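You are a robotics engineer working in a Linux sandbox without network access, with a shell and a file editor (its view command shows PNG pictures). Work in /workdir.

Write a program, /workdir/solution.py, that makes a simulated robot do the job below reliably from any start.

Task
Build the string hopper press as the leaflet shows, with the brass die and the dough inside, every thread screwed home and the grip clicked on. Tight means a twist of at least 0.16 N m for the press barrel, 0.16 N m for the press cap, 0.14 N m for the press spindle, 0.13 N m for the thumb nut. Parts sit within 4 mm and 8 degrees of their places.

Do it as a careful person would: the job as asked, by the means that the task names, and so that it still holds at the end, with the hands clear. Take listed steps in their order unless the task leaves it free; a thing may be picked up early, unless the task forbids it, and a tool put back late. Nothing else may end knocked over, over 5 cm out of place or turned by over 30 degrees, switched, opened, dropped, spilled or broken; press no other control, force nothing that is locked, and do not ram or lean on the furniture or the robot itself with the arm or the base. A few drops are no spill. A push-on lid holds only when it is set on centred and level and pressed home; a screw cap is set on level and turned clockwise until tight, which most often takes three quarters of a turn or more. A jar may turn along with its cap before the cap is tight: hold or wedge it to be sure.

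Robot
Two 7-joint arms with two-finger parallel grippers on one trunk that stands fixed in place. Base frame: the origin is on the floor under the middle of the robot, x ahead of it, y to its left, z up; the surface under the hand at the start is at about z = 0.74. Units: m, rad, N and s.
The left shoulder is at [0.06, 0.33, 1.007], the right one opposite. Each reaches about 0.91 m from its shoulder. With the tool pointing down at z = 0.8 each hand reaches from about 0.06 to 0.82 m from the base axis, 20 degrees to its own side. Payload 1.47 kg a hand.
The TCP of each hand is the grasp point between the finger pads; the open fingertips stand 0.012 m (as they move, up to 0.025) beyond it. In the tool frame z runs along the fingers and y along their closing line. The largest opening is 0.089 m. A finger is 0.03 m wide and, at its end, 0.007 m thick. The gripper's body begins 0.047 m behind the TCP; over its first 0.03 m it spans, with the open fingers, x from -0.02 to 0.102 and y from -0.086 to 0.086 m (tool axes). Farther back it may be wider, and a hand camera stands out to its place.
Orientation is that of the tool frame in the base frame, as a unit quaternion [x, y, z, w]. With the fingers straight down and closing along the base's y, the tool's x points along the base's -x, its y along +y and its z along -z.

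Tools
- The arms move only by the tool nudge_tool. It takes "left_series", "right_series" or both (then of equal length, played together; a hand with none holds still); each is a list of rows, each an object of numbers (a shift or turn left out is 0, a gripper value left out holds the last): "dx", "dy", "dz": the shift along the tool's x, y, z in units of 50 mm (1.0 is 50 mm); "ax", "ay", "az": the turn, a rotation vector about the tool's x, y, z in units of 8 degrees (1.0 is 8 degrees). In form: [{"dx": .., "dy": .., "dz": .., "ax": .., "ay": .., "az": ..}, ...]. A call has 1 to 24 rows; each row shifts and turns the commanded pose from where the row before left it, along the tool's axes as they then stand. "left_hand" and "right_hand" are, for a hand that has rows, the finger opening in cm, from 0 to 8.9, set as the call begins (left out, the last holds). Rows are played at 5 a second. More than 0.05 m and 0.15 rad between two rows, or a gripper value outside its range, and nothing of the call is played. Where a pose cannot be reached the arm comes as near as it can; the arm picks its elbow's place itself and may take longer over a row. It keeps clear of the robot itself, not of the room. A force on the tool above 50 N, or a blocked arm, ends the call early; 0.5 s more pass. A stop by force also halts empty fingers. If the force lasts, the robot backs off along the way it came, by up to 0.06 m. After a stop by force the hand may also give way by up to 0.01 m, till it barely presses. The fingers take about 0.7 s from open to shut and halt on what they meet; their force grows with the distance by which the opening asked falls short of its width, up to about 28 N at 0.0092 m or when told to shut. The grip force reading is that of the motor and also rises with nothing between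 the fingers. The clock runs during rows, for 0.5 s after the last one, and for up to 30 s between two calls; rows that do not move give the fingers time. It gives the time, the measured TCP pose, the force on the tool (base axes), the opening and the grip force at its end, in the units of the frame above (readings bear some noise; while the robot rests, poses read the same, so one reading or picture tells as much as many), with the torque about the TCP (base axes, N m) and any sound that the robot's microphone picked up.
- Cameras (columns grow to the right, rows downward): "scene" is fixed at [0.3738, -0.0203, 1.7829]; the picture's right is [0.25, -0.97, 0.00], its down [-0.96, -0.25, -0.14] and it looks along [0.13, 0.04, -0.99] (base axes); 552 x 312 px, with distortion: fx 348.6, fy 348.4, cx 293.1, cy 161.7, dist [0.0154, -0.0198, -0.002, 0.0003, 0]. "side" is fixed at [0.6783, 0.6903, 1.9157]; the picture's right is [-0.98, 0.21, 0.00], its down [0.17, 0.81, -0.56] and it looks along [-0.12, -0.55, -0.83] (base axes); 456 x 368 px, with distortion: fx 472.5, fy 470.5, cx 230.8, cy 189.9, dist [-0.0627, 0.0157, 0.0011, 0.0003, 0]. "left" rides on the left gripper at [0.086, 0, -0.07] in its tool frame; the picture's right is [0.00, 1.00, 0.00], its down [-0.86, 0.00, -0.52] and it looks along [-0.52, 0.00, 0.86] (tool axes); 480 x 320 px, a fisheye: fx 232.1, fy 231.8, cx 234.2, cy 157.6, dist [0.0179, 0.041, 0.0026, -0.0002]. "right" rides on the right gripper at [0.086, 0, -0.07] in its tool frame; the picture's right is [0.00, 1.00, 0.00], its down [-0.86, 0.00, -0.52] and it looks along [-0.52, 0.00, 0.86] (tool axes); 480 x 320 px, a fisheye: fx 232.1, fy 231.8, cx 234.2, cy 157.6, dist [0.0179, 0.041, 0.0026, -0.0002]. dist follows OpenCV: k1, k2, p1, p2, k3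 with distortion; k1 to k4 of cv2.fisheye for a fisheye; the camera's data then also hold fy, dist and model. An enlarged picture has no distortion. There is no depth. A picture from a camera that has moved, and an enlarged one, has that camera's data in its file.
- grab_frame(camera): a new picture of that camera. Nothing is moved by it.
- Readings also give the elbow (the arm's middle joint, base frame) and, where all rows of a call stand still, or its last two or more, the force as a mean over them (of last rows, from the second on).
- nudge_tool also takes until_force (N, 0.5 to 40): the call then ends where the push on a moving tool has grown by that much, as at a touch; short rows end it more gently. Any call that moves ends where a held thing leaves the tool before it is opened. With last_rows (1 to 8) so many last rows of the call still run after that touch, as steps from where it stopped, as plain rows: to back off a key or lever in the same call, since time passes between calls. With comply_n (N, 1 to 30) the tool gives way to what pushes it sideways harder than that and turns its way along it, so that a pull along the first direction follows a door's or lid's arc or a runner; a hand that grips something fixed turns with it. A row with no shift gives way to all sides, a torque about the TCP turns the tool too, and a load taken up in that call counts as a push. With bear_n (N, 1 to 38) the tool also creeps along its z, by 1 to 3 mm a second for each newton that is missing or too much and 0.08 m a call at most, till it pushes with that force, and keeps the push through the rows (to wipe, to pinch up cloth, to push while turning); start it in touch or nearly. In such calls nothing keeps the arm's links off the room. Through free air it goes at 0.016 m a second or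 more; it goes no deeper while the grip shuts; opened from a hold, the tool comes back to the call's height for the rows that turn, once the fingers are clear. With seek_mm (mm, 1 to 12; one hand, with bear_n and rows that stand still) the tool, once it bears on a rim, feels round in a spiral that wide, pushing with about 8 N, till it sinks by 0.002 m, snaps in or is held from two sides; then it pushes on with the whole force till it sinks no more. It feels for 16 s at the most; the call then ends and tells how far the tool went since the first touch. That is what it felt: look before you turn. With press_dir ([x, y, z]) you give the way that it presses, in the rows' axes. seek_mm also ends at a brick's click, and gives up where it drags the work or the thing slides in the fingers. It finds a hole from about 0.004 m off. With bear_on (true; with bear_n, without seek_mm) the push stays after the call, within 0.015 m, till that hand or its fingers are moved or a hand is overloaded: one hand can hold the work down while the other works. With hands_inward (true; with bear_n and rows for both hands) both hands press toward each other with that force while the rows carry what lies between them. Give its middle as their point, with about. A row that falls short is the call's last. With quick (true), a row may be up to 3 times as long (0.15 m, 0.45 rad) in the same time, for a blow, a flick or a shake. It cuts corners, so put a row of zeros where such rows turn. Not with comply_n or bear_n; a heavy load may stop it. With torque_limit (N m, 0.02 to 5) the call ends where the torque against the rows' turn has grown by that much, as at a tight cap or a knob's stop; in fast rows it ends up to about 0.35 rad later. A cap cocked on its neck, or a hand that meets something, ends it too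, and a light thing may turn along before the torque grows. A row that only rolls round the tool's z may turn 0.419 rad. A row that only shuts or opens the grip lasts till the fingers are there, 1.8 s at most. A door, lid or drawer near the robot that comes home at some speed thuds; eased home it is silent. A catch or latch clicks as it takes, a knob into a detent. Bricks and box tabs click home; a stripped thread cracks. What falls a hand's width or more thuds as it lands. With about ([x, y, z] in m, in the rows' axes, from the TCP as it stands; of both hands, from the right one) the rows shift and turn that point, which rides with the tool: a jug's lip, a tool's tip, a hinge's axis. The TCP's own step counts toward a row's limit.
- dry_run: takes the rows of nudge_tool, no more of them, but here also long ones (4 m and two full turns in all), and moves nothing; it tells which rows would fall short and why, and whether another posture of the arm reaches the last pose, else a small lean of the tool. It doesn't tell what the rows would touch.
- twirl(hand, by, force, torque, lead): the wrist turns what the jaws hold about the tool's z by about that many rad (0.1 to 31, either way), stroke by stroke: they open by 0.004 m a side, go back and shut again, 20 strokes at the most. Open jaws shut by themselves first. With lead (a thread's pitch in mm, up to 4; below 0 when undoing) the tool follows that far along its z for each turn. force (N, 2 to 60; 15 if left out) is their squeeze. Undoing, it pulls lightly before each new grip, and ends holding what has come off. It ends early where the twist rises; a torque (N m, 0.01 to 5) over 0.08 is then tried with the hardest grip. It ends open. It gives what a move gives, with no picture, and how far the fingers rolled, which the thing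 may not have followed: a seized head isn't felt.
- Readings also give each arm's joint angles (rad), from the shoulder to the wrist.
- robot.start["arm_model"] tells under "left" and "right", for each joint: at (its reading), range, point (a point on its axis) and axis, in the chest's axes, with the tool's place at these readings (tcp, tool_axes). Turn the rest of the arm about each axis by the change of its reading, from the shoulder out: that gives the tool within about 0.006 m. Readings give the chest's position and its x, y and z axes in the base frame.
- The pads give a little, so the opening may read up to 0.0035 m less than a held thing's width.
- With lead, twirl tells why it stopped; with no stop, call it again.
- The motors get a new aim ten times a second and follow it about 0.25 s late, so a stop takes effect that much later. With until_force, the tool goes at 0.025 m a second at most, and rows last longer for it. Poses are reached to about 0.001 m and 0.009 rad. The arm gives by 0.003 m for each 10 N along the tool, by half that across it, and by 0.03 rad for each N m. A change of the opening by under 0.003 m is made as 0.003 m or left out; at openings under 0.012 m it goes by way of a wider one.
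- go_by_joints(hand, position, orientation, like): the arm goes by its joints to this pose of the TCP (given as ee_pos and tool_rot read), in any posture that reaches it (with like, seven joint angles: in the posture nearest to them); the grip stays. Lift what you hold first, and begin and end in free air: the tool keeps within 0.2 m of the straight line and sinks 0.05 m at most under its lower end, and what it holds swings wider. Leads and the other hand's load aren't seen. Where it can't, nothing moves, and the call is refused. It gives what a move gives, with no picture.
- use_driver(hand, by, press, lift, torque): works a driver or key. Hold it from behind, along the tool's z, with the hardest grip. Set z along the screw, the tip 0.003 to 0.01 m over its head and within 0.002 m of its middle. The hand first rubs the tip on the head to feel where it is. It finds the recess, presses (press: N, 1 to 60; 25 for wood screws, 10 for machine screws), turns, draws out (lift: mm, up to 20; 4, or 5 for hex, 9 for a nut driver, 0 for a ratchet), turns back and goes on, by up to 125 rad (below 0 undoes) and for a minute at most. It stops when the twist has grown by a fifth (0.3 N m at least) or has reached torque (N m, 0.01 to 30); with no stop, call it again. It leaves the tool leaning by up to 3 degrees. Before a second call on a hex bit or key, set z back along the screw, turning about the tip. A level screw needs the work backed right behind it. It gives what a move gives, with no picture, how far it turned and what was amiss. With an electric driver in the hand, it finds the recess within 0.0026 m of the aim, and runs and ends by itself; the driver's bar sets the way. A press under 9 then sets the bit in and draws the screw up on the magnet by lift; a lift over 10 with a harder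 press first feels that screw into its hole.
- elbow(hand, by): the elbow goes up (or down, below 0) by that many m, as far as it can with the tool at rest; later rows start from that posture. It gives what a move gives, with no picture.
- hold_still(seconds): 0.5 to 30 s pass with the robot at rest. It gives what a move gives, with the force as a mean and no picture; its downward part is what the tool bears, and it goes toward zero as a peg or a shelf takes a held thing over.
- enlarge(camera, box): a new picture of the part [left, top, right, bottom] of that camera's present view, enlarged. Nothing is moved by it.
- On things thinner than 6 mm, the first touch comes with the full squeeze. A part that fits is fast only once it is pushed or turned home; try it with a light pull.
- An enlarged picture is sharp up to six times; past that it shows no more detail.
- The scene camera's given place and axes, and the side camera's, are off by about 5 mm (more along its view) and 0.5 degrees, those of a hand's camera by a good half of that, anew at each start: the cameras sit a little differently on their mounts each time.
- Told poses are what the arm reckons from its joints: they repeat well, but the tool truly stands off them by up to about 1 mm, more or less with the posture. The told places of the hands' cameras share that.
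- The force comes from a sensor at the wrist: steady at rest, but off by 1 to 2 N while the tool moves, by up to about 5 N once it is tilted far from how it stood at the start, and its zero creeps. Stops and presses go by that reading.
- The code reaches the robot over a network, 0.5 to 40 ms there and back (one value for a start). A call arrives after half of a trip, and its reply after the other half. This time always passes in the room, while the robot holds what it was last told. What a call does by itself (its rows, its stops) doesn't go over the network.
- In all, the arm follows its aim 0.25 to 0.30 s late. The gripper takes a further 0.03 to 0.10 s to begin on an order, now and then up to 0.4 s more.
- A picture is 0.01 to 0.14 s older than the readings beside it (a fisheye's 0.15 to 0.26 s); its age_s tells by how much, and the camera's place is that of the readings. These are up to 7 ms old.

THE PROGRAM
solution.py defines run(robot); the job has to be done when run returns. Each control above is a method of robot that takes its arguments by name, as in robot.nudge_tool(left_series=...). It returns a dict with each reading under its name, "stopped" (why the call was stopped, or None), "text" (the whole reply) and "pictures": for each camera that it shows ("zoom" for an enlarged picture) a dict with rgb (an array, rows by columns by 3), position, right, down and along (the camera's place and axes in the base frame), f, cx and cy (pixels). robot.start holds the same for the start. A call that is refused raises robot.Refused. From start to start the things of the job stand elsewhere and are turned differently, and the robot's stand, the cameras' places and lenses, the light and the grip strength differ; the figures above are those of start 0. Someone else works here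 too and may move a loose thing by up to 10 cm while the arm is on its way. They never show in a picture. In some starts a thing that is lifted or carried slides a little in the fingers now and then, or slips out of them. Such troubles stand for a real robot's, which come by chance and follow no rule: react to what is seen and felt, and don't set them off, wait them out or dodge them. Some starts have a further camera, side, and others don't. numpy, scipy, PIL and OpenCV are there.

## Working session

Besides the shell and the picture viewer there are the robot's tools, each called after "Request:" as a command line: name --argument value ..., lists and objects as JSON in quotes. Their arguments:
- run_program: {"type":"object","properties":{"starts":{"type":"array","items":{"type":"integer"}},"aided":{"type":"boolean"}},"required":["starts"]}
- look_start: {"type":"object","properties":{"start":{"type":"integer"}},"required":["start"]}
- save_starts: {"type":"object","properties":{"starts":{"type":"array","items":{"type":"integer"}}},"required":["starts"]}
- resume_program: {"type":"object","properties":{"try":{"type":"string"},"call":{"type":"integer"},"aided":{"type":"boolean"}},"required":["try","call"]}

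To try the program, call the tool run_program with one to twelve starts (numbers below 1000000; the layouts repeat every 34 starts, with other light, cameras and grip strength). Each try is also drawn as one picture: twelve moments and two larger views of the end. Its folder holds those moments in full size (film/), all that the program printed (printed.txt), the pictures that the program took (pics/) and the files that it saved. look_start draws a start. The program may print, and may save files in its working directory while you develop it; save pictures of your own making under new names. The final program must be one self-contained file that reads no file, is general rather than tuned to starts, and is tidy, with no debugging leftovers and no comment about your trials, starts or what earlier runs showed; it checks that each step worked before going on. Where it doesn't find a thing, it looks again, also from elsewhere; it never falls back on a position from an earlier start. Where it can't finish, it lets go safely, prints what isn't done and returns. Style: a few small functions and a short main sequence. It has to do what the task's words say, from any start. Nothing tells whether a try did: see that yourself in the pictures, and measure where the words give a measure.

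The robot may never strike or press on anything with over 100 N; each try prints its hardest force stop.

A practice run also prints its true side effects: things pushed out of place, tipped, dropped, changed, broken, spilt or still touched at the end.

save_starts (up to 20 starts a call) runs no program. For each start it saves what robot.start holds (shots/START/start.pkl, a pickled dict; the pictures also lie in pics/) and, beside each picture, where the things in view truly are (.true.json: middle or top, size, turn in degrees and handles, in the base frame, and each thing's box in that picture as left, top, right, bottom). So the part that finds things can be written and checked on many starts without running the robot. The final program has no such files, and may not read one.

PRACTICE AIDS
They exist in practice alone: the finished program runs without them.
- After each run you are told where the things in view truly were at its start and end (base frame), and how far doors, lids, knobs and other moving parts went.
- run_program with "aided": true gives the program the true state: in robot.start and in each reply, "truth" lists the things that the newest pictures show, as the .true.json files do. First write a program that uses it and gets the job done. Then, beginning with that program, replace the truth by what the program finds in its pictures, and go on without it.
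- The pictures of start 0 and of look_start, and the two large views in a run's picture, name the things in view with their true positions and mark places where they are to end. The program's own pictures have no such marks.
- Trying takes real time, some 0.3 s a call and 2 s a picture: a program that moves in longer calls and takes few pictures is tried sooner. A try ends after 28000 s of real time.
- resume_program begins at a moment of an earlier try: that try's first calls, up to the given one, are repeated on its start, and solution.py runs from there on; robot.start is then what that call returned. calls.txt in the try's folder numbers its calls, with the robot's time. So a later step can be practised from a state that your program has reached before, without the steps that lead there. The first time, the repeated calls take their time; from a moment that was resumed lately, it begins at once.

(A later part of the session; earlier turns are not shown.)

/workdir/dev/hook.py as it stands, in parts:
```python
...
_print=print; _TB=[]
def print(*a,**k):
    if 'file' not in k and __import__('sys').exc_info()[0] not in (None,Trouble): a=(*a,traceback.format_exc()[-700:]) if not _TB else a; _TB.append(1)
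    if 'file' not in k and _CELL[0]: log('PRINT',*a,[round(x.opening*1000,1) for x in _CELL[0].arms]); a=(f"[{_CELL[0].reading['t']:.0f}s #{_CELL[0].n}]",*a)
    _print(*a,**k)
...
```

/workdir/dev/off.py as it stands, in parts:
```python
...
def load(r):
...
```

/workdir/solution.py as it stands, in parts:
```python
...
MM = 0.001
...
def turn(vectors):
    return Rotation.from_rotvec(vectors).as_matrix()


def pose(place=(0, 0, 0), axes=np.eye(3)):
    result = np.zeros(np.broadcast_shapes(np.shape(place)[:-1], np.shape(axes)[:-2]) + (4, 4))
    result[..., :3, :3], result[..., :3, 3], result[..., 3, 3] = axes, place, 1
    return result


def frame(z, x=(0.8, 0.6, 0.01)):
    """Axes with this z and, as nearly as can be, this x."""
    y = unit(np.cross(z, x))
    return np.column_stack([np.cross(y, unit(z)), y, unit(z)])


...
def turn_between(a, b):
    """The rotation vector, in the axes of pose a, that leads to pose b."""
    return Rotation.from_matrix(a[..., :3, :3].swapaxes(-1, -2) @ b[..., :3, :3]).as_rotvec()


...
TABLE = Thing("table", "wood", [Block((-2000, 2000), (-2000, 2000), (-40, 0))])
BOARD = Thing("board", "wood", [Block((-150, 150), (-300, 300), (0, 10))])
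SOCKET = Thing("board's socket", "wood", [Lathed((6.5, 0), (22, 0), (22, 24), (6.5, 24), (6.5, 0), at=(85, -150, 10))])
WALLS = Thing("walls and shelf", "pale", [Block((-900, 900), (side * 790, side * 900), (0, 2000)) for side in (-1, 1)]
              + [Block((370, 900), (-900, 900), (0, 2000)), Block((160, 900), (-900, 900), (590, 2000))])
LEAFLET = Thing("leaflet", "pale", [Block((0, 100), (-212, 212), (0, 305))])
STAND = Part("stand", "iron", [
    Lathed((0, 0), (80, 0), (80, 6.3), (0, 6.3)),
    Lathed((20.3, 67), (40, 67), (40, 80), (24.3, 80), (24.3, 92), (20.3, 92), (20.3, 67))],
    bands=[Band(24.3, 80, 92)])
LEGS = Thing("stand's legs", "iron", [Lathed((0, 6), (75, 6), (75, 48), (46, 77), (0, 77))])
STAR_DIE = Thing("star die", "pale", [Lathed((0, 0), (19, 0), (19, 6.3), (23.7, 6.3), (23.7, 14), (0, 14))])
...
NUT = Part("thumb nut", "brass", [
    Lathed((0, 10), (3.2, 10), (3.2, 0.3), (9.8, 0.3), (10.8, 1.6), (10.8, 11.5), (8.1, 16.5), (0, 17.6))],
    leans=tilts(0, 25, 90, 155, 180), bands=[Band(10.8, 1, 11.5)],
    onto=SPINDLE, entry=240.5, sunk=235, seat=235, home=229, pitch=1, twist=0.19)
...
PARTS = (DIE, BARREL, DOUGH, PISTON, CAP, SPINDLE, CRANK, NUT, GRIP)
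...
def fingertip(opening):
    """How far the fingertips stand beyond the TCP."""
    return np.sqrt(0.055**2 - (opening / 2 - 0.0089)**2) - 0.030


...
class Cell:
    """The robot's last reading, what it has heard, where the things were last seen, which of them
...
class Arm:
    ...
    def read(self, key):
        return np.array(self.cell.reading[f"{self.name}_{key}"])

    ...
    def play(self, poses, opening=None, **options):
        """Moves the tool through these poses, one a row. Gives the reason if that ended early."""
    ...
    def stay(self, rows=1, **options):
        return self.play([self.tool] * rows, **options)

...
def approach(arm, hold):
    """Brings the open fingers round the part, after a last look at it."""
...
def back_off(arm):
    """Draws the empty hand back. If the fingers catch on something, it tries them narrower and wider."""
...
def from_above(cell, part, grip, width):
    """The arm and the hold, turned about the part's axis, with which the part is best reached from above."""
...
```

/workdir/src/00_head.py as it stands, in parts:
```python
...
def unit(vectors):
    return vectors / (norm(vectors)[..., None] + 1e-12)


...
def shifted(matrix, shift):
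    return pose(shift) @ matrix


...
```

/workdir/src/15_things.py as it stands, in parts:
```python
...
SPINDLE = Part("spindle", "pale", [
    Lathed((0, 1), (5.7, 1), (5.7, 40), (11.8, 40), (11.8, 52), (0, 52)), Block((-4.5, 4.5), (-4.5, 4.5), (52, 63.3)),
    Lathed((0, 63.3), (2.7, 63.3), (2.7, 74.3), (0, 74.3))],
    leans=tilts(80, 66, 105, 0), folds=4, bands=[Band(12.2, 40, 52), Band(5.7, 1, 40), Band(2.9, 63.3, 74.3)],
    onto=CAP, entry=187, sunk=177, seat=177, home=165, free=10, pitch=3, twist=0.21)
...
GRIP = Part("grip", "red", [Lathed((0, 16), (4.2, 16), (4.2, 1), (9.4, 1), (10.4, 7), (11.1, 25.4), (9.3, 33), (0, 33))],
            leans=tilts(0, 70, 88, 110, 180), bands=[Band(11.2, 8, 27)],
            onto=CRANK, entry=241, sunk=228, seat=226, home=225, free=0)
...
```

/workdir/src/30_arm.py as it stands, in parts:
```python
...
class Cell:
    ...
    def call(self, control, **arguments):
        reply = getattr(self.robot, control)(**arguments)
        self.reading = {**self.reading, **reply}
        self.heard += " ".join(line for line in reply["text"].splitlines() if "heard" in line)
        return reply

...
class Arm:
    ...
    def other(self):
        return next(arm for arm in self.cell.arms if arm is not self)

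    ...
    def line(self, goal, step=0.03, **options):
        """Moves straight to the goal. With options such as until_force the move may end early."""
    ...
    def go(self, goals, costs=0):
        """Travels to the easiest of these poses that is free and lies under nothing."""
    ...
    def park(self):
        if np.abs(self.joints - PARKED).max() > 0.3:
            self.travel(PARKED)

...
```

```bash
cd /workdir; cat > dev/probe2.py <<'EOF'


def run(robot):
    np.set_printoptions(precision=3,suppress=True,linewidth=200)
    now=robot.start
    class R:
        Refused=robot.Refused; start=pickle.load(open('/workdir/shots/87/start.pkl','rb'))
        def __getattr__(s,k): return getattr(robot,k)
    cell=Cell(R()); cell.reading={**cell.reading,**now}; cell.n=445
    rec=pickle.load(open('/workdir/runs/046_start87/rec.pkl','rb'))[-1]
    by={t.name:t for t in (*PARTS,STAND,LEGS,STAR_DIE,TABLE,BOARD,SOCKET,LEAFLET,WALLS)}
    cell.places={by[n]:w for n,w in rec['places'].items() if n in by}; cell.mounted+=list(PARTS)
    for a in cell.arms: a.lens.correction=rec['views'][0]['corr']; a.lens.board_colour=rec['views'][0]['board']
    part=NUT; band=part.bands[0]
    height = max(band.low + 1.5, band.high - 22) * MM + fingertip(2 * band.radius * MM)
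    arm, hold = from_above(cell, part, pose(height * Z, frame(-Z, X)), 2 * band.radius * MM)
    approach(arm, hold)
    def yaws():
        g=robot.grab_frame(camera='scene'); return {x['name'][-7:]:x.get('yaw') for x in g['truth'] if 'press' in x['name'] or 'nut' in x['name']}
    _print(yaws())
    arm.stay(3,opening=0); arm.stay(3)
    t0=arm.tool; m0=arm.read('moment')
    for k in range(1,14):
        arm.play([t0@pose(axes=turn(Z*0.006*k))]*3)
        m=arm.read('moment')-m0
        _print(k,round(float(turn_between(t0,arm.tool)[2]),4),m,arm.read('grip_force'))
        if abs(m[2])>0.2: break
    _print(yaws())
    arm.stay(3,opening=hold.opening); back_off(arm)
EOF
cat dev/build.sh; sh dev/build.sh dev/hook.py dev/probe2.py; tail -5 solution.py; python -c "
import pickle; r=pickle.load(open('runs/046_start87/rec.pkl','rb'))[-1]; print(r['n'],r['tag'],r['thing'],list(r['places']))"
```

```text
#!/bin/sh
# usage: build.sh [extra dev files...]
cd /workdir; cat src/[0-9]*.py "$@" > solution.py; python -m py_compile solution.py
        m=arm.read('moment')-m0
        _print(k,round(float(turn_between(t0,arm.tool)[2]),4),m,arm.read('grip_force'))
        if abs(m[2])>0.2: break
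    _print(yaws())
    arm.stay(3,opening=hold.opening); back_off(arm)
440 approach thumb nut ['table', "stand's legs", 'board', "board's socket", 'walls and shelf', 'leaflet', 'napkin', 'star die', 'stand', 'brass die', 'barrel', 'dough', 'piston', 'cap', 'spindle', 'crank', 'thumb nut', 'grip']
```

Request:
resume_program --try "046_start87" --call 445 --aided true

```text
start 87: the program ran to its end; ended at 1143 s after 25 calls; force stops 0; side effects: none; picture: runs/048_start87/film.png
truly, at the start (base frame, m): press stand middle [0.663, 0.053, 0.796], turned -90.0 degrees; brass die middle [0.598, 0.188, 0.757], turned 1.0 degrees; rice dough roll middle [0.679, 0.278, 0.772], turned -22.0 degrees; press piston middle [0.658, 0.193, 0.76], turned 90.0 degrees; press crank middle [0.661, -0.191, 0.762], turned -161.0 degrees; press barrel middle [0.748, 0.193, 0.792], turned 90.0 degrees; press cap middle [0.653, -0.087, 0.767], turned 90.0 degrees; press spindle middle [0.71, -0.089, 0.762], turned 30.0 degrees; thumb nut middle [0.76, -0.238, 0.759], turned -155.0 degrees; crank grip middle [0.712, -0.278, 0.751], turned -74.0 degrees; green napkin middle [0.638, -0.513, 0.763], its own corners [[0.653, -0.517, 0.741], [0.671, -0.41, 0.741], [0.606, -0.445, 0.754], [0.621, -0.633, 0.741]], 23% lying open
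truly, at the end (base frame, m): press stand middle [0.587, 0.017, 0.796], turned -90.0 degrees; brass die middle [0.586, 0.017, 0.843], turned -3.0 degrees; rice dough roll middle [0.587, 0.017, 0.872], turned -53.0 degrees; press piston middle [0.586, 0.016, 0.904], turned 94.0 degrees; press crank middle [0.559, 0.013, 0.979], turned -173.0 degrees; press barrel middle [0.587, 0.017, 0.873], turned 94.0 degrees; press cap middle [0.587, 0.017, 0.92], turned 73.0 degrees; press spindle middle [0.587, 0.017, 0.953], turned 98.0 degrees; thumb nut middle [0.587, 0.017, 0.988], turned -157.0 degrees; crank grip middle [0.529, 0.009, 0.992], turned -100.0 degrees; beech board middle [0.663, 0.053, 0.757], turned -90.0 degrees; steel star die middle [0.573, 0.288, 0.757], turned 90.0 degrees; string hopper press leaflet middle [0.94, 0.019, 0.873], turned -90.0 degrees
{'s stand': -90.0, ' piston': 94.0, 's crank': -173.0, ' barrel': 94.0, 'ess cap': 73.0, 'spindle': 98.0, 'umb nut': -157.0, 'leaflet': -90.0}
1 0.0063 [ 0.01 -0.01  0.08] 27.9
2 0.0102 [0.07 0.01 0.07] 28.0
3 0.0228 [ 0.08 -0.04  0.11] 27.9
4 0.0247 [-0.11  0.07  0.  ] 27.8
5 0.0311 [-0.16  0.07  0.06] 28.0
6 0.0354 [-0.07  0.01  0.  ] 28.3
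7 0.0418 [-0.11  0.06  0.07] 28.5
8 0.0481 [-0.06  0.    0.06] 27.7
9 0.0544 [-0.12 -0.03  0.08] 27.8
10 0.0627 [-0.12  0.03  0.07] 28.7
11 0.0627 [-0.17  0.06  0.07] 28.0
12 0.0734 [-0.09 -0.02  0.11] 27.8
13 0.0734 [-0.1   0.01  0.09] 28.6
{'s stand': -90.0, ' piston': 94.0, 's crank': -173.0, ' barrel': 94.0, 'ess cap': 73.0, 'spindle': 98.0, 'umb nut': -157.0, 'leaflet': -90.0}
```

```bash
cd /workdir; grep -h "rolled" runs/046_start87/log.txt runs/046_start88/log.txt | cut -c1-400; python -c "
import pickle; r=pickle.load(open('runs/046_start87/rec.pkl','rb'))[-1]; print(r['truth'])"
```

```text
[265s #129]    ['fingers rolled: 17.785', 'stopped: the twist at the wrist rose to the torque asked for']
[495s #244]    ['fingers rolled: 18.5']
[517s #245]    ['fingers rolled: 0.471', 'stopped: the twist at the wrist rose to the torque asked for']
[652s #290]    ['fingers rolled: 18.5']
[695s #291]    ['fingers rolled: 6.336', 'stopped: the twist at the wrist rose to the torque asked for']
[898s #373]    ['fingers rolled: 18.5']
[966s #374]    ['fingers rolled: 18.85']
[986s #375]    ['fingers rolled: 0.192', 'stopped: the twist at the wrist rose to the torque asked for']
[1105s #443]    ['fingers rolled: 0.017', 'stopped: the twist at the wrist rose to the torque asked for']
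[320s #159]    ['fingers rolled: 18.5']
[342s #160]    ['fingers rolled: 0.349', 'stopped: the twist at the wrist rose to the torque asked for']
[556s #267]    ['fingers rolled: 18.675']
[578s #268]    ['fingers rolled: 0.367', 'stopped: the twist at the wrist rose to the torque asked for']
[770s #337]    ['fingers rolled: 18.675']
[813s #338]    ['fingers rolled: 6.144', 'stopped: the twist at the wrist rose to the torque asked for']
[1190s #526]    ['fingers rolled: 18.5']
[1259s #527]    ['fingers rolled: 18.85']
[1279s #528]    ['fingers rolled: 0.349', 'stopped: the twist at the wrist rose to the torque asked for']
[1391s #597]    ['fingers rolled: 0.017', 'stopped: the twist at the wrist rose to the torque asked for']
{'name': 'thumb nut', 'centre': [0.587, 0.017, 0.988], 'size': [0.022, 0.021, 0.018], 'yaw': -152.0, 'tilt': 0, 'foot_top_z': [0.979, 0.997]}
```

```bash
cd /workdir; python - <<'EOF'
s=open('dev/probe2.py').read()
a=s.index("    arm.stay(3,opening=0)")
s=s[:a]+'''    for T in (0.11,0.13,0.145,0.16,0.175,0.19,0.21,0.23):
        t=cell.call("twirl", hand=arm.name, by=-0.5, force=20, torque=T, lead=-1)["text"]
        y=yaws(); _print(T,[l for l in t.splitlines() if 'rolled' in l or 'stopped' in l or 'heard' in l],y)
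        if 'stopped' not in t: break
    arm.stay(3,opening=hold.opening); back_off(arm)
'''
open('dev/probe2.py','w').write(s)
EOF
sh dev/build.sh dev/hook.py dev/probe2.py
```

```text
(no output)
```

Request:
resume_program --try "046_start87" --call 445 --aided true

```text
start 87: the program ran to its end; ended at 1199 s after 23 calls; force stops 0; side effects: none; picture: runs/049_start87/film.png
truly, at the start (base frame, m): press stand middle [0.663, 0.053, 0.796], turned -90.0 degrees; brass die middle [0.598, 0.188, 0.757], turned 1.0 degrees; rice dough roll middle [0.679, 0.278, 0.772], turned -22.0 degrees; press piston middle [0.658, 0.193, 0.76], turned 90.0 degrees; press crank middle [0.661, -0.191, 0.762], turned -161.0 degrees; press barrel middle [0.748, 0.193, 0.792], turned 90.0 degrees; press cap middle [0.653, -0.087, 0.767], turned 90.0 degrees; press spindle middle [0.71, -0.089, 0.762], turned 30.0 degrees; thumb nut middle [0.76, -0.238, 0.759], turned -155.0 degrees; crank grip middle [0.712, -0.278, 0.751], turned -74.0 degrees; green napkin middle [0.638, -0.513, 0.763], its own corners [[0.653, -0.517, 0.741], [0.671, -0.41, 0.741], [0.606, -0.445, 0.754], [0.621, -0.633, 0.741]], 23% lying open
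truly, at the end (base frame, m): press stand middle [0.587, 0.017, 0.796], turned -90.0 degrees; press crank middle [0.566, -0.003, 0.979], turned -137.0 degrees; press barrel middle [0.587, 0.017, 0.873], turned 94.0 degrees; press cap middle [0.587, 0.017, 0.92], turned 73.0 degrees; press spindle middle [0.587, 0.017, 0.953], turned 134.0 degrees; thumb nut middle [0.587, 0.017, 0.988], turned -120.0 degrees; crank grip middle [0.545, -0.023, 0.992], turned -64.0 degrees; beech board middle [0.663, 0.053, 0.757], turned -90.0 degrees; steel star die middle [0.573, 0.288, 0.757], turned 90.0 degrees; string hopper press leaflet middle [0.94, 0.019, 0.873], turned -90.0 degrees
{'s stand': -90.0, 's crank': -173.0, ' barrel': 94.0, 'ess cap': 73.0, 'spindle': 98.0, 'umb nut': -157.0, 'leaflet': -90.0}
0.11 ['fingers rolled: 0.0', 'stopped: the twist at the wrist rose to the torque asked for'] {'s stand': -90.0, 's crank': -173.0, ' barrel': 94.0, 'ess cap': 73.0, 'spindle': 98.0, 'umb nut': -157.0, 'leaflet': -90.0}
0.13 ['fingers rolled: 0.0', 'stopped: the twist at the wrist rose to the torque asked for'] {'s stand': -90.0, 's crank': -173.0, ' barrel': 94.0, 'ess cap': 73.0, 'spindle': 98.0, 'umb nut': -157.0, 'leaflet': -90.0}
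0.145 ['fingers rolled: -0.017', 'stopped: the twist at the wrist rose to the torque asked for'] {'s stand': -90.0, 's crank': -173.0, ' barrel': 94.0, 'ess cap': 73.0, 'spindle': 98.0, 'umb nut': -157.0, 'leaflet': -90.0}
0.16 ['fingers rolled: -0.017', 'stopped: the twist at the wrist rose to the torque asked for'] {'s stand': -90.0, 's crank': -172.0, ' barrel': 94.0, 'ess cap': 73.0, 'spindle': 99.0, 'umb nut': -155.0, 'leaflet': -90.0}
0.175 ['fingers rolled: -0.017', 'stopped: the twist at the wrist rose to the torque asked for'] {'s stand': -90.0, 's crank': -168.0, ' barrel': 94.0, 'ess cap': 73.0, 'spindle': 103.0, 'umb nut': -152.0, 'leaflet': -90.0}
0.19 ['fingers rolled: -0.017', 'stopped: the twist at the wrist rose to the torque asked for'] {'s stand': -90.0, 's crank': -165.0, ' barrel': 94.0, 'ess cap': 73.0, 'spindle': 106.0, 'umb nut': -148.0, 'leaflet': -90.0}
0.21 ['fingers rolled: -0.506'] {'s stand': -90.0, 's crank': -137.0, ' barrel': 94.0, 'ess cap': 73.0, 'spindle': 134.0, 'umb nut': -120.0, 'leaflet': -90.0}
```

```bash
cd /workdir; python - <<'EOF'
s=open('dev/probe2.py').read()
a=s.index("    for T in")
s=s[:a]+'''    for T in (0.15,0.17,0.19,0.21,0.23,0.26,0.29,0.32,0.36,0.4,0.45,0.5,0.6,0.7,0.85,1.0):
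        t=cell.call("twirl", hand=arm.name, by=1.5, force=20, torque=T, lead=1)["text"]
        y=yaws(); _print(T,[l[:60] for l in t.splitlines() if 'rolled' in l or 'stopped' in l or 'heard' in l],list(y.values()))
        if 'stopped' not in t or 'heard' in t: break
    _print(t)
    arm.stay(3,opening=hold.opening); back_off(arm)
'''
open('dev/probe2.py','w').write(s)
EOF
sh dev/build.sh dev/hook.py dev/probe2.py
```

```text
(no output)
```

Request:
resume_program --try "046_start87" --call 445 --aided true

```text
start 87: the program ran to its end; ended at 1234 s after 27 calls; force stops 0; side effects: none; picture: runs/050_start87/film.png
truly, at the start (base frame, m): press stand middle [0.663, 0.053, 0.796], turned -90.0 degrees; brass die middle [0.598, 0.188, 0.757], turned 1.0 degrees; rice dough roll middle [0.679, 0.278, 0.772], turned -22.0 degrees; press piston middle [0.658, 0.193, 0.76], turned 90.0 degrees; press crank middle [0.661, -0.191, 0.762], turned -161.0 degrees; press barrel middle [0.748, 0.193, 0.792], turned 90.0 degrees; press cap middle [0.653, -0.087, 0.767], turned 90.0 degrees; press spindle middle [0.71, -0.089, 0.762], turned 30.0 degrees; thumb nut middle [0.76, -0.238, 0.759], turned -155.0 degrees; crank grip middle [0.712, -0.278, 0.751], turned -74.0 degrees; green napkin middle [0.638, -0.513, 0.763], its own corners [[0.653, -0.517, 0.741], [0.671, -0.41, 0.741], [0.606, -0.445, 0.754], [0.621, -0.633, 0.741]], 23% lying open
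truly, at the end (base frame, m): press stand middle [0.587, 0.017, 0.796], turned -90.0 degrees; press crank middle [0.559, 0.014, 0.979], turned -175.0 degrees; press barrel middle [0.587, 0.017, 0.873], turned 94.0 degrees; press cap middle [0.587, 0.017, 0.92], turned 72.0 degrees; press spindle middle [0.587, 0.017, 0.952], turned 96.0 degrees; thumb nut middle [0.587, 0.017, 0.988], turned -162.0 degrees; crank grip middle [0.529, 0.011, 0.992], turned -102.0 degrees; beech board middle [0.663, 0.053, 0.757], turned -90.0 degrees; steel star die middle [0.573, 0.288, 0.757], turned 90.0 degrees; string hopper press leaflet middle [0.94, 0.019, 0.873], turned -90.0 degrees
{'s stand': -90.0, 's crank': -173.0, ' barrel': 94.0, 'ess cap': 73.0, 'spindle': 98.0, 'umb nut': -157.0, 'leaflet': -90.0}
0.15 ['fingers rolled: 0.035', 'stopped: the twist at the wrist rose to the torque asked for'] [-90.0, -175.0, 94.0, 73.0, 96.0, -158.0, -90.0]
0.17 ['fingers rolled: 0.017', 'stopped: the twist at the wrist rose to the torque asked for'] [-90.0, -175.0, 94.0, 73.0, 96.0, -160.0, -90.0]
0.19 ['fingers rolled: 0.017', 'stopped: the twist at the wrist rose to the torque asked for'] [-90.0, -175.0, 94.0, 73.0, 96.0, -160.0, -90.0]
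0.21 ['fingers rolled: 0.017', 'stopped: the twist at the wrist rose to the torque asked for'] [-90.0, -175.0, 94.0, 73.0, 96.0, -161.0, -90.0]
0.23 ['fingers rolled: 0.017', 'stopped: the twist at the wrist rose to the torque asked for'] [-90.0, -175.0, 94.0, 73.0, 96.0, -161.0, -90.0]
0.26 ['fingers rolled: 0.017', 'stopped: the twist at the wrist rose to the torque asked for'] [-90.0, -175.0, 94.0, 73.0, 96.0, -161.0, -90.0]
0.29 ['fingers rolled: 1.012', 'stopped: the twist at the wrist rose to the torque asked for'] [-90.0, -175.0, 94.0, 73.0, 96.0, -161.0, -90.0]
0.32 ['fingers rolled: 1.012', 'stopped: the twist at the wrist rose to the torque asked for'] [-90.0, -175.0, 94.0, 72.0, 96.0, -161.0, -90.0]
0.36 ['fingers rolled: 1.501'] [-90.0, -175.0, 94.0, 72.0, 96.0, -162.0, -90.0]
t: 1230.3
left_ee_pos: [0.587, 0.0165, 1.0067]
left_tool_rot: [-0.212, 0.977, 0.002, -0.007]
left_contact_force: [0.9, -0.6, 0.2]
left_mean force: [0.75, -0.59, 0.14]
left_moment: [0.08, 0.12, 0.0]
left_gripper_width: 0.0324
left_grip_force: 0.0
left_joint angles: [0.26, 0.543, 0.407, 1.225, -0.201, 1.426, -2.068]
left_elbow: [0.241, 0.2599, 1.2329]
right_ee_pos: [0.3143, -0.4678, 1.1704]
right_tool_rot: [0.969, -0.247, 0.023, 0.004]
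right_contact_force: [1.1, -0.1, -0.8]
right_mean force: [1.11, -0.08, -0.91]
right_moment: [0.04, 0.13, 0.0]
right_gripper_width: 0.0321
right_grip_force: 0.1
right_joint angles: [-0.485, -0.6, -0.009, 1.998, -0.002, 1.698, 0.005]
right_elbow: [-0.0479, -0.2731, 1.2781]
chest position: [0.0001, 0.0001, 1.0072]
chest axes: [[1.0, 0.0, 0.0], [0.0, 1.0, 0.0], [0.0, 0.0, 1.0]]
fingers rolled: 1.501
strokes: 2
```

```bash
cd /workdir; python - <<'EOF'
s=open('dev/probe2.py').read()
a=s.index("    part=NUT")
s=s[:a]+'''    SIGN=1
    g=cell.places[GRIP][:3,3]; ax=cell.places[SPINDLE][:3,3]; out=unit((g-ax)*(X+Y)); way=SIGN*np.cross(Z,out)
    arm=cell.arms[0]; arm.other.park(); arm.stay(opening=0)
    def yaws():
        g=robot.grab_frame(camera='scene'); return [x.get('yaw') for x in g['truth'] if 'press' in x['name'] or 'nut' in x['name']]
    at=g+Z*(0.02+fingertip(0))-way*0.025
    tools=np.array([pose(at+0.05*Z,frame(-Z,s*out)) for s in (1,-1)])
    arm.go(tools); arm.line(shifted(arm.tool,-0.05*Z),step=0.01)
    arm.stay(4); f0=arm.read('mean force'); t0=arm.tool; _print(yaws(),f0)
    d=0.004; n=0
    for k in range(70):
        arm.play([shifted(arm.tool,way*0.0004)]*4)
        f=(arm.read('mean force')-f0)@-way
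        if f>0.4 or n: n+=1; _print(k,round((arm.tool-t0)[:3,3]@way*1000,2),round(f,2),'Nm',round(f*0.058,3))
        if n>16 or f>8: break
    _print(yaws())
    arm.line(t0); arm.line(shifted(t0,0.05*Z))
'''
open('dev/probe3.py','w').write(s)
EOF
sh dev/build.sh dev/hook.py dev/probe3.py
```

```text
(no output)
```

Request:
resume_program --try "046_start87" --call 445 --aided true

```text
start 87: the program ran to its end; ended at 1147 s after 28 calls; force stops 0; side effects: none; picture: runs/051_start87/film.png
truly, at the start (base frame, m): press stand middle [0.663, 0.053, 0.796], turned -90.0 degrees; brass die middle [0.598, 0.188, 0.757], turned 1.0 degrees; rice dough roll middle [0.679, 0.278, 0.772], turned -22.0 degrees; press piston middle [0.658, 0.193, 0.76], turned 90.0 degrees; press crank middle [0.661, -0.191, 0.762], turned -161.0 degrees; press barrel middle [0.748, 0.193, 0.792], turned 90.0 degrees; press cap middle [0.653, -0.087, 0.767], turned 90.0 degrees; press spindle middle [0.71, -0.089, 0.762], turned 30.0 degrees; thumb nut middle [0.76, -0.238, 0.759], turned -155.0 degrees; crank grip middle [0.712, -0.278, 0.751], turned -74.0 degrees; green napkin middle [0.638, -0.513, 0.763], its own corners [[0.653, -0.517, 0.741], [0.671, -0.41, 0.741], [0.606, -0.445, 0.754], [0.621, -0.633, 0.741]], 23% lying open
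truly, at the end (base frame, m): press stand middle [0.587, 0.016, 0.796], turned -89.0 degrees; press crank middle [0.559, 0.011, 0.979], turned -171.0 degrees; press barrel middle [0.587, 0.016, 0.873], turned 95.0 degrees; press cap middle [0.587, 0.016, 0.92], turned 73.0 degrees; press spindle middle [0.587, 0.016, 0.953], turned 99.0 degrees; thumb nut middle [0.587, 0.016, 0.988], turned -155.0 degrees; crank grip middle [0.53, 0.007, 0.992], turned -99.0 degrees; beech board middle [0.663, 0.053, 0.757], turned -90.0 degrees; steel star die middle [0.573, 0.288, 0.757], turned 90.0 degrees
[-90.0, -173.0, 94.0, 73.0, 98.0, -156.0] [-2.11  0.94  8.09]
3 0.31 1.41 Nm 0.082
4 0.31 1.33 Nm 0.077
5 0.49 2.13 Nm 0.124
6 0.59 1.84 Nm 0.106
7 0.8 2.94 Nm 0.171
8 1.49 2.83 Nm 0.164
9 1.59 3.04 Nm 0.176
10 1.7 2.9 Nm 0.168
11 1.8 2.76 Nm 0.16
12 2.61 3.02 Nm 0.175
13 2.72 2.85 Nm 0.165
14 3.65 3.12 Nm 0.181
15 3.74 2.96 Nm 0.172
16 4.57 3.01 Nm 0.175
17 4.67 2.89 Nm 0.168
18 5.53 2.96 Nm 0.172
19 5.53 2.87 Nm 0.167
[-89.0, -171.0, 95.0, 73.0, 99.0, -155.0]
```

View /workdir/runs/051_start87/film.png

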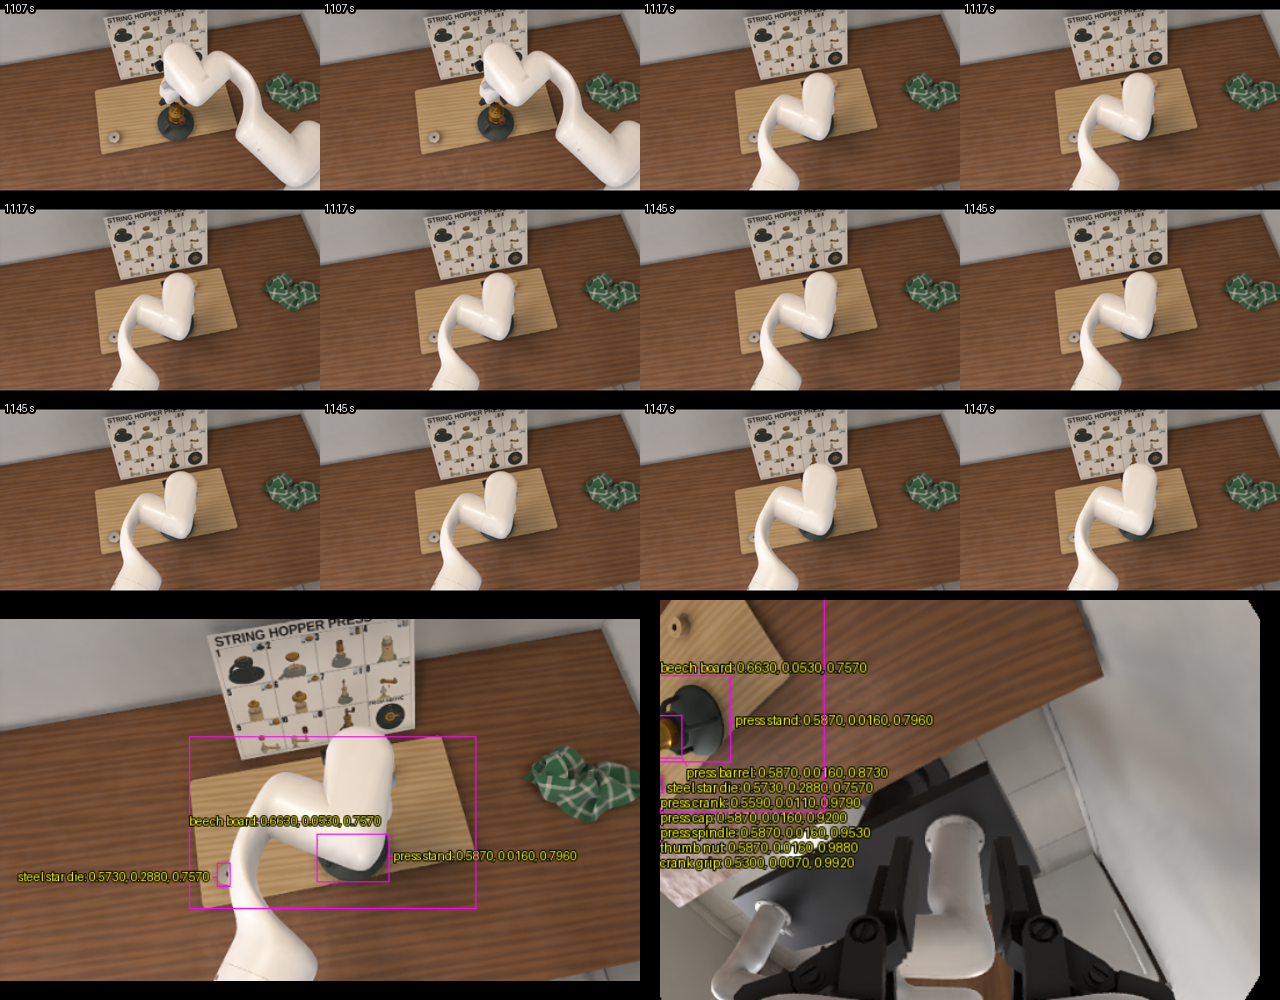

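```bash
cd /workdir; python -c "
import pickle,numpy as np; np.set_printoptions(precision=4,suppress=True); r=pickle.load(open('runs/046_start87/rec.pkl','rb'))[-1]
for k in ('grip','crank','spindle','thumb nut'): print(k, r['places'][k][:3,3])"; tail -32 runs/051_start87/calls.txt | head -12
```

```text
grip [0.5308 0.0047 0.9756]
crank [0.5873 0.0171 0.9684]
spindle [0.5873 0.0158 0.9164]
thumb nut [0.5877 0.0161 0.9799]
442 1093.3 s nudge_tool
443 1104.7 s twirl
444 1107.2 s nudge_tool
445 1110.2 s go_by_joints
446 1111.5 s nudge_tool
447 1114.3 s go_by_joints
448 1116.0 s nudge_tool
449 1117.4 s nudge_tool
450 1117.4 s grab_frame
451 1118.8 s nudge_tool
452 1120.1 s nudge_tool
453 1121.5 s nudge_tool
```

```bash
cd /workdir; sed -i 's/way\*0.025/way*0.032/; s/(0.02+fingertip(0))/(0.024+fingertip(0))/; s/way\*0.0004/way*(0.0004 if n else 0.0007)/' dev/probe3.py; sh dev/build.sh dev/hook.py dev/probe3.py; python -c "
import pickle,numpy as np; np.set_printoptions(precision=4,suppress=True)
for r in pickle.load(open('runs/046_start87/rec.pkl','rb'))[-14:]: print(r['n'],r['tag'],r['thing'],r['truth'].get('centre'),r['truth'].get('yaw'),r['where'][:3,3])"
```

```text
343 approach thumb nut [0.76, -0.238, 0.759] -155.0 [ 0.7607 -0.2384  0.751 ]
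351 measure_load thumb nut [0.588, 0.042, 1.029] -142.0 [0.587  0.0419 1.0202]
352 measure_press spindle [0.586, 0.017, 0.953] 104.0 [0.5873 0.0158 0.9164]
366 inspect thumb nut [0.586, 0.017, 0.994] -142.0 [0.5872 0.0159 0.9857]
370 approach thumb nut [0.586, 0.017, 0.994] -142.0 [0.5874 0.0161 0.9857]
382 inspect thumb nut [0.587, 0.017, 0.988] -152.0 [0.5879 0.016  0.9799]
389 upright crank [0.559, 0.011, 0.979] -169.0 [0.5876 0.016  0.9684]
395 inspect grip [0.712, -0.278, 0.751] -74.0 [ 0.7308 -0.2762  0.7512]
400 approach grip [0.712, -0.278, 0.751] -74.0 [ 0.7302 -0.2763  0.7512]
407 measure_load grip [0.582, -0.073, 1.038] -97.0 [ 0.5818 -0.0719  1.022 ]
408 measure_press crank [0.559, 0.011, 0.979] -169.0 [0.5873 0.0171 0.9684]
424 inspect grip [0.53, 0.005, 0.993] -96.0 [0.5304 0.0047 0.9768]
436 inspect grip [0.53, 0.005, 0.992] -96.0 [0.5309 0.0047 0.9756]
440 approach thumb nut [0.587, 0.017, 0.988] -152.0 [0.5874 0.0166 0.9799]
```

Request:
resume_program --try "046_start87" --call 445 --aided true

```text
start 87: the program ran to its end; ended at 1151 s after 31 calls; force stops 0; side effects: none; picture: runs/052_start87/film.png
truly, at the start (base frame, m): press stand middle [0.663, 0.053, 0.796], turned -90.0 degrees; brass die middle [0.598, 0.188, 0.757], turned 1.0 degrees; rice dough roll middle [0.679, 0.278, 0.772], turned -22.0 degrees; press piston middle [0.658, 0.193, 0.76], turned 90.0 degrees; press crank middle [0.661, -0.191, 0.762], turned -161.0 degrees; press barrel middle [0.748, 0.193, 0.792], turned 90.0 degrees; press cap middle [0.653, -0.087, 0.767], turned 90.0 degrees; press spindle middle [0.71, -0.089, 0.762], turned 30.0 degrees; thumb nut middle [0.76, -0.238, 0.759], turned -155.0 degrees; crank grip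 middle [0.712, -0.278, 0.751], turned -74.0 degrees; green napkin middle [0.638, -0.513, 0.763], its own corners [[0.653, -0.517, 0.741], [0.671, -0.41, 0.741], [0.606, -0.445, 0.754], [0.621, -0.633, 0.741]], 23% lying open
truly, at the end (base frame, m): press stand middle [0.587, 0.016, 0.796], turned -89.0 degrees; press crank middle [0.559, 0.01, 0.979], turned -168.0 degrees; press barrel middle [0.587, 0.016, 0.873], turned 95.0 degrees; press cap middle [0.587, 0.016, 0.92], turned 73.0 degrees; press spindle middle [0.587, 0.016, 0.953], turned 102.0 degrees; thumb nut middle [0.587, 0.016, 0.988], turned -152.0 degrees; crank grip middle [0.53, 0.004, 0.992], turned -96.0 degrees; beech board middle [0.663, 0.053, 0.757], turned -90.0 degrees; steel star die middle [0.573, 0.288, 0.757], turned 90.0 degrees
[-90.0, -173.0, 94.0, 73.0, 98.0, -157.0] [ 0.33 -0.36  0.23]
6 5.02 0.44 Nm 0.026
7 5.02 0.45 Nm 0.026
8 5.3 2.04 Nm 0.119
9 5.39 2.62 Nm 0.152
10 5.49 2.99 Nm 0.174
11 5.49 2.99 Nm 0.173
12 6.22 4.79 Nm 0.278
13 6.31 4.65 Nm 0.27
14 6.41 4.49 Nm 0.26
15 7.49 4.67 Nm 0.271
16 7.59 4.57 Nm 0.265
17 8.61 4.61 Nm 0.267
18 8.71 4.46 Nm 0.259
19 8.83 4.31 Nm 0.25
20 9.67 4.62 Nm 0.268
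21 9.77 4.49 Nm 0.26
22 10.69 4.56 Nm 0.265
[-89.0, -168.0, 95.0, 73.0, 102.0, -152.0]
```

```bash
cd /workdir; sh dev/build.sh; python - <<'EOF'
import ast,collections,re
s=open('solution.py').read(); t=ast.parse(s)
defs=[]
for n in ast.walk(t):
    if isinstance(n,(ast.FunctionDef,ast.ClassDef)): defs.append(n.name)
for n in t.body:
    if isinstance(n,ast.Assign):
        for x in ast.walk(n.targets[0]):
            if isinstance(x,ast.Name): defs.append(x.id)
    if isinstance(n,(ast.Import,ast.ImportFrom)): defs+= [a.asname or a.name for a in n.names]
use=collections.Counter()
for n in ast.walk(t):
    if isinstance(n,ast.Name) and isinstance(n.ctx,ast.Load): use[n.id]+=1
    if isinstance(n,ast.Attribute): use[n.attr]+=1
print('unused',[d for d in defs if not use[d]])
print('once',[d for d in defs if use[d]==1])
for f in ast.walk(t):
    if isinstance(f,ast.FunctionDef):
        st={x.id for x in ast.walk(f) if isinstance(x,ast.Name) and isinstance(x.ctx,ast.Store)}|{a.arg for a in f.args.args}
        ld={x.id for x in ast.walk(f) if isinstance(x,ast.Name) and isinstance(x.ctx,ast.Load)}
        if st-ld-{'_','self'}: print(f.name,st-ld-{'_','self'})
        if f.end_lineno-f.lineno>24: print('long',f.name,f.end_lineno-f.lineno)
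for i,l in enumerate(s.splitlines(),1):
    if len(l)>120: print(i,len(l),l.strip()[:70])
EOF
```

```text
unused ['run', '__init__', '__init__', '__init__', '__init__']
once ['View', 'Edges', 'pull', 'borne_out', 'alike', 'settled', 'colouring', 'recognise', 'learn_board_colour', 'find_furniture', 'Cell', 'pinches', 'onward_costs', 'plan_hold', 'free_spot', 'plan_rest', 'plan_slide', 'survey', 'close_views', 'sightings', 'measure_load', 'measure_press', 'grasp', 'lower', 'hover', 'set_on', 'bring_near', 'click', 'may_roll_off', 'lies_behind', 'mount', 'check_threads', 'hull_starts', 'attitudes', 'doubt', 'belief', 'suppress', 'field', 'itemgetter', 'PISTON']
long fit 27
long candidates 25
long pinches 25
edges {'eye'}
solve {'count'}
293 121 Lathed((24.6, 0), (28.5, 0), (28.5, 18.8), (24.4, 25.2), (24.4, 85), (
303 125 Lathed((24.6, 0), (28, 0), (28, 17), (13.4, 17), (12, 19.8), (12, 33.6
323 121 GRIP = Part("grip", "red", [Lathed((0, 16), (4.2, 16), (4.2, 1), (9.4,
477 123 evidence = peak * strength**2 / (strength**2 + 0.06**2) * np.where(out
846 121 slack = np.min([slack, 1.7 - np.abs(base), elbow - 0.4, 2.9 - elbow, n
885 123 stopped = self.cell.call("nudge_tool", **{self.name + "_series": rows[
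1116 126 cost, k = choose(arm, where @ grips, np.where(costs < best[0], costs, 
1135 122 heights = np.array([[floor(places, spot + offset) for offset in circle
1138 122 + sum(3 * np.maximum(np.abs(norm((spots - each.shoulder)[:, :2]) - 0.5
1263 126 for height, angle in itertools.product({thing.seat, thing.home}, range
1296 127 return norm(off[:2]) < 3.5 * MM and abs(off[2]) < within * MM and tilt
```

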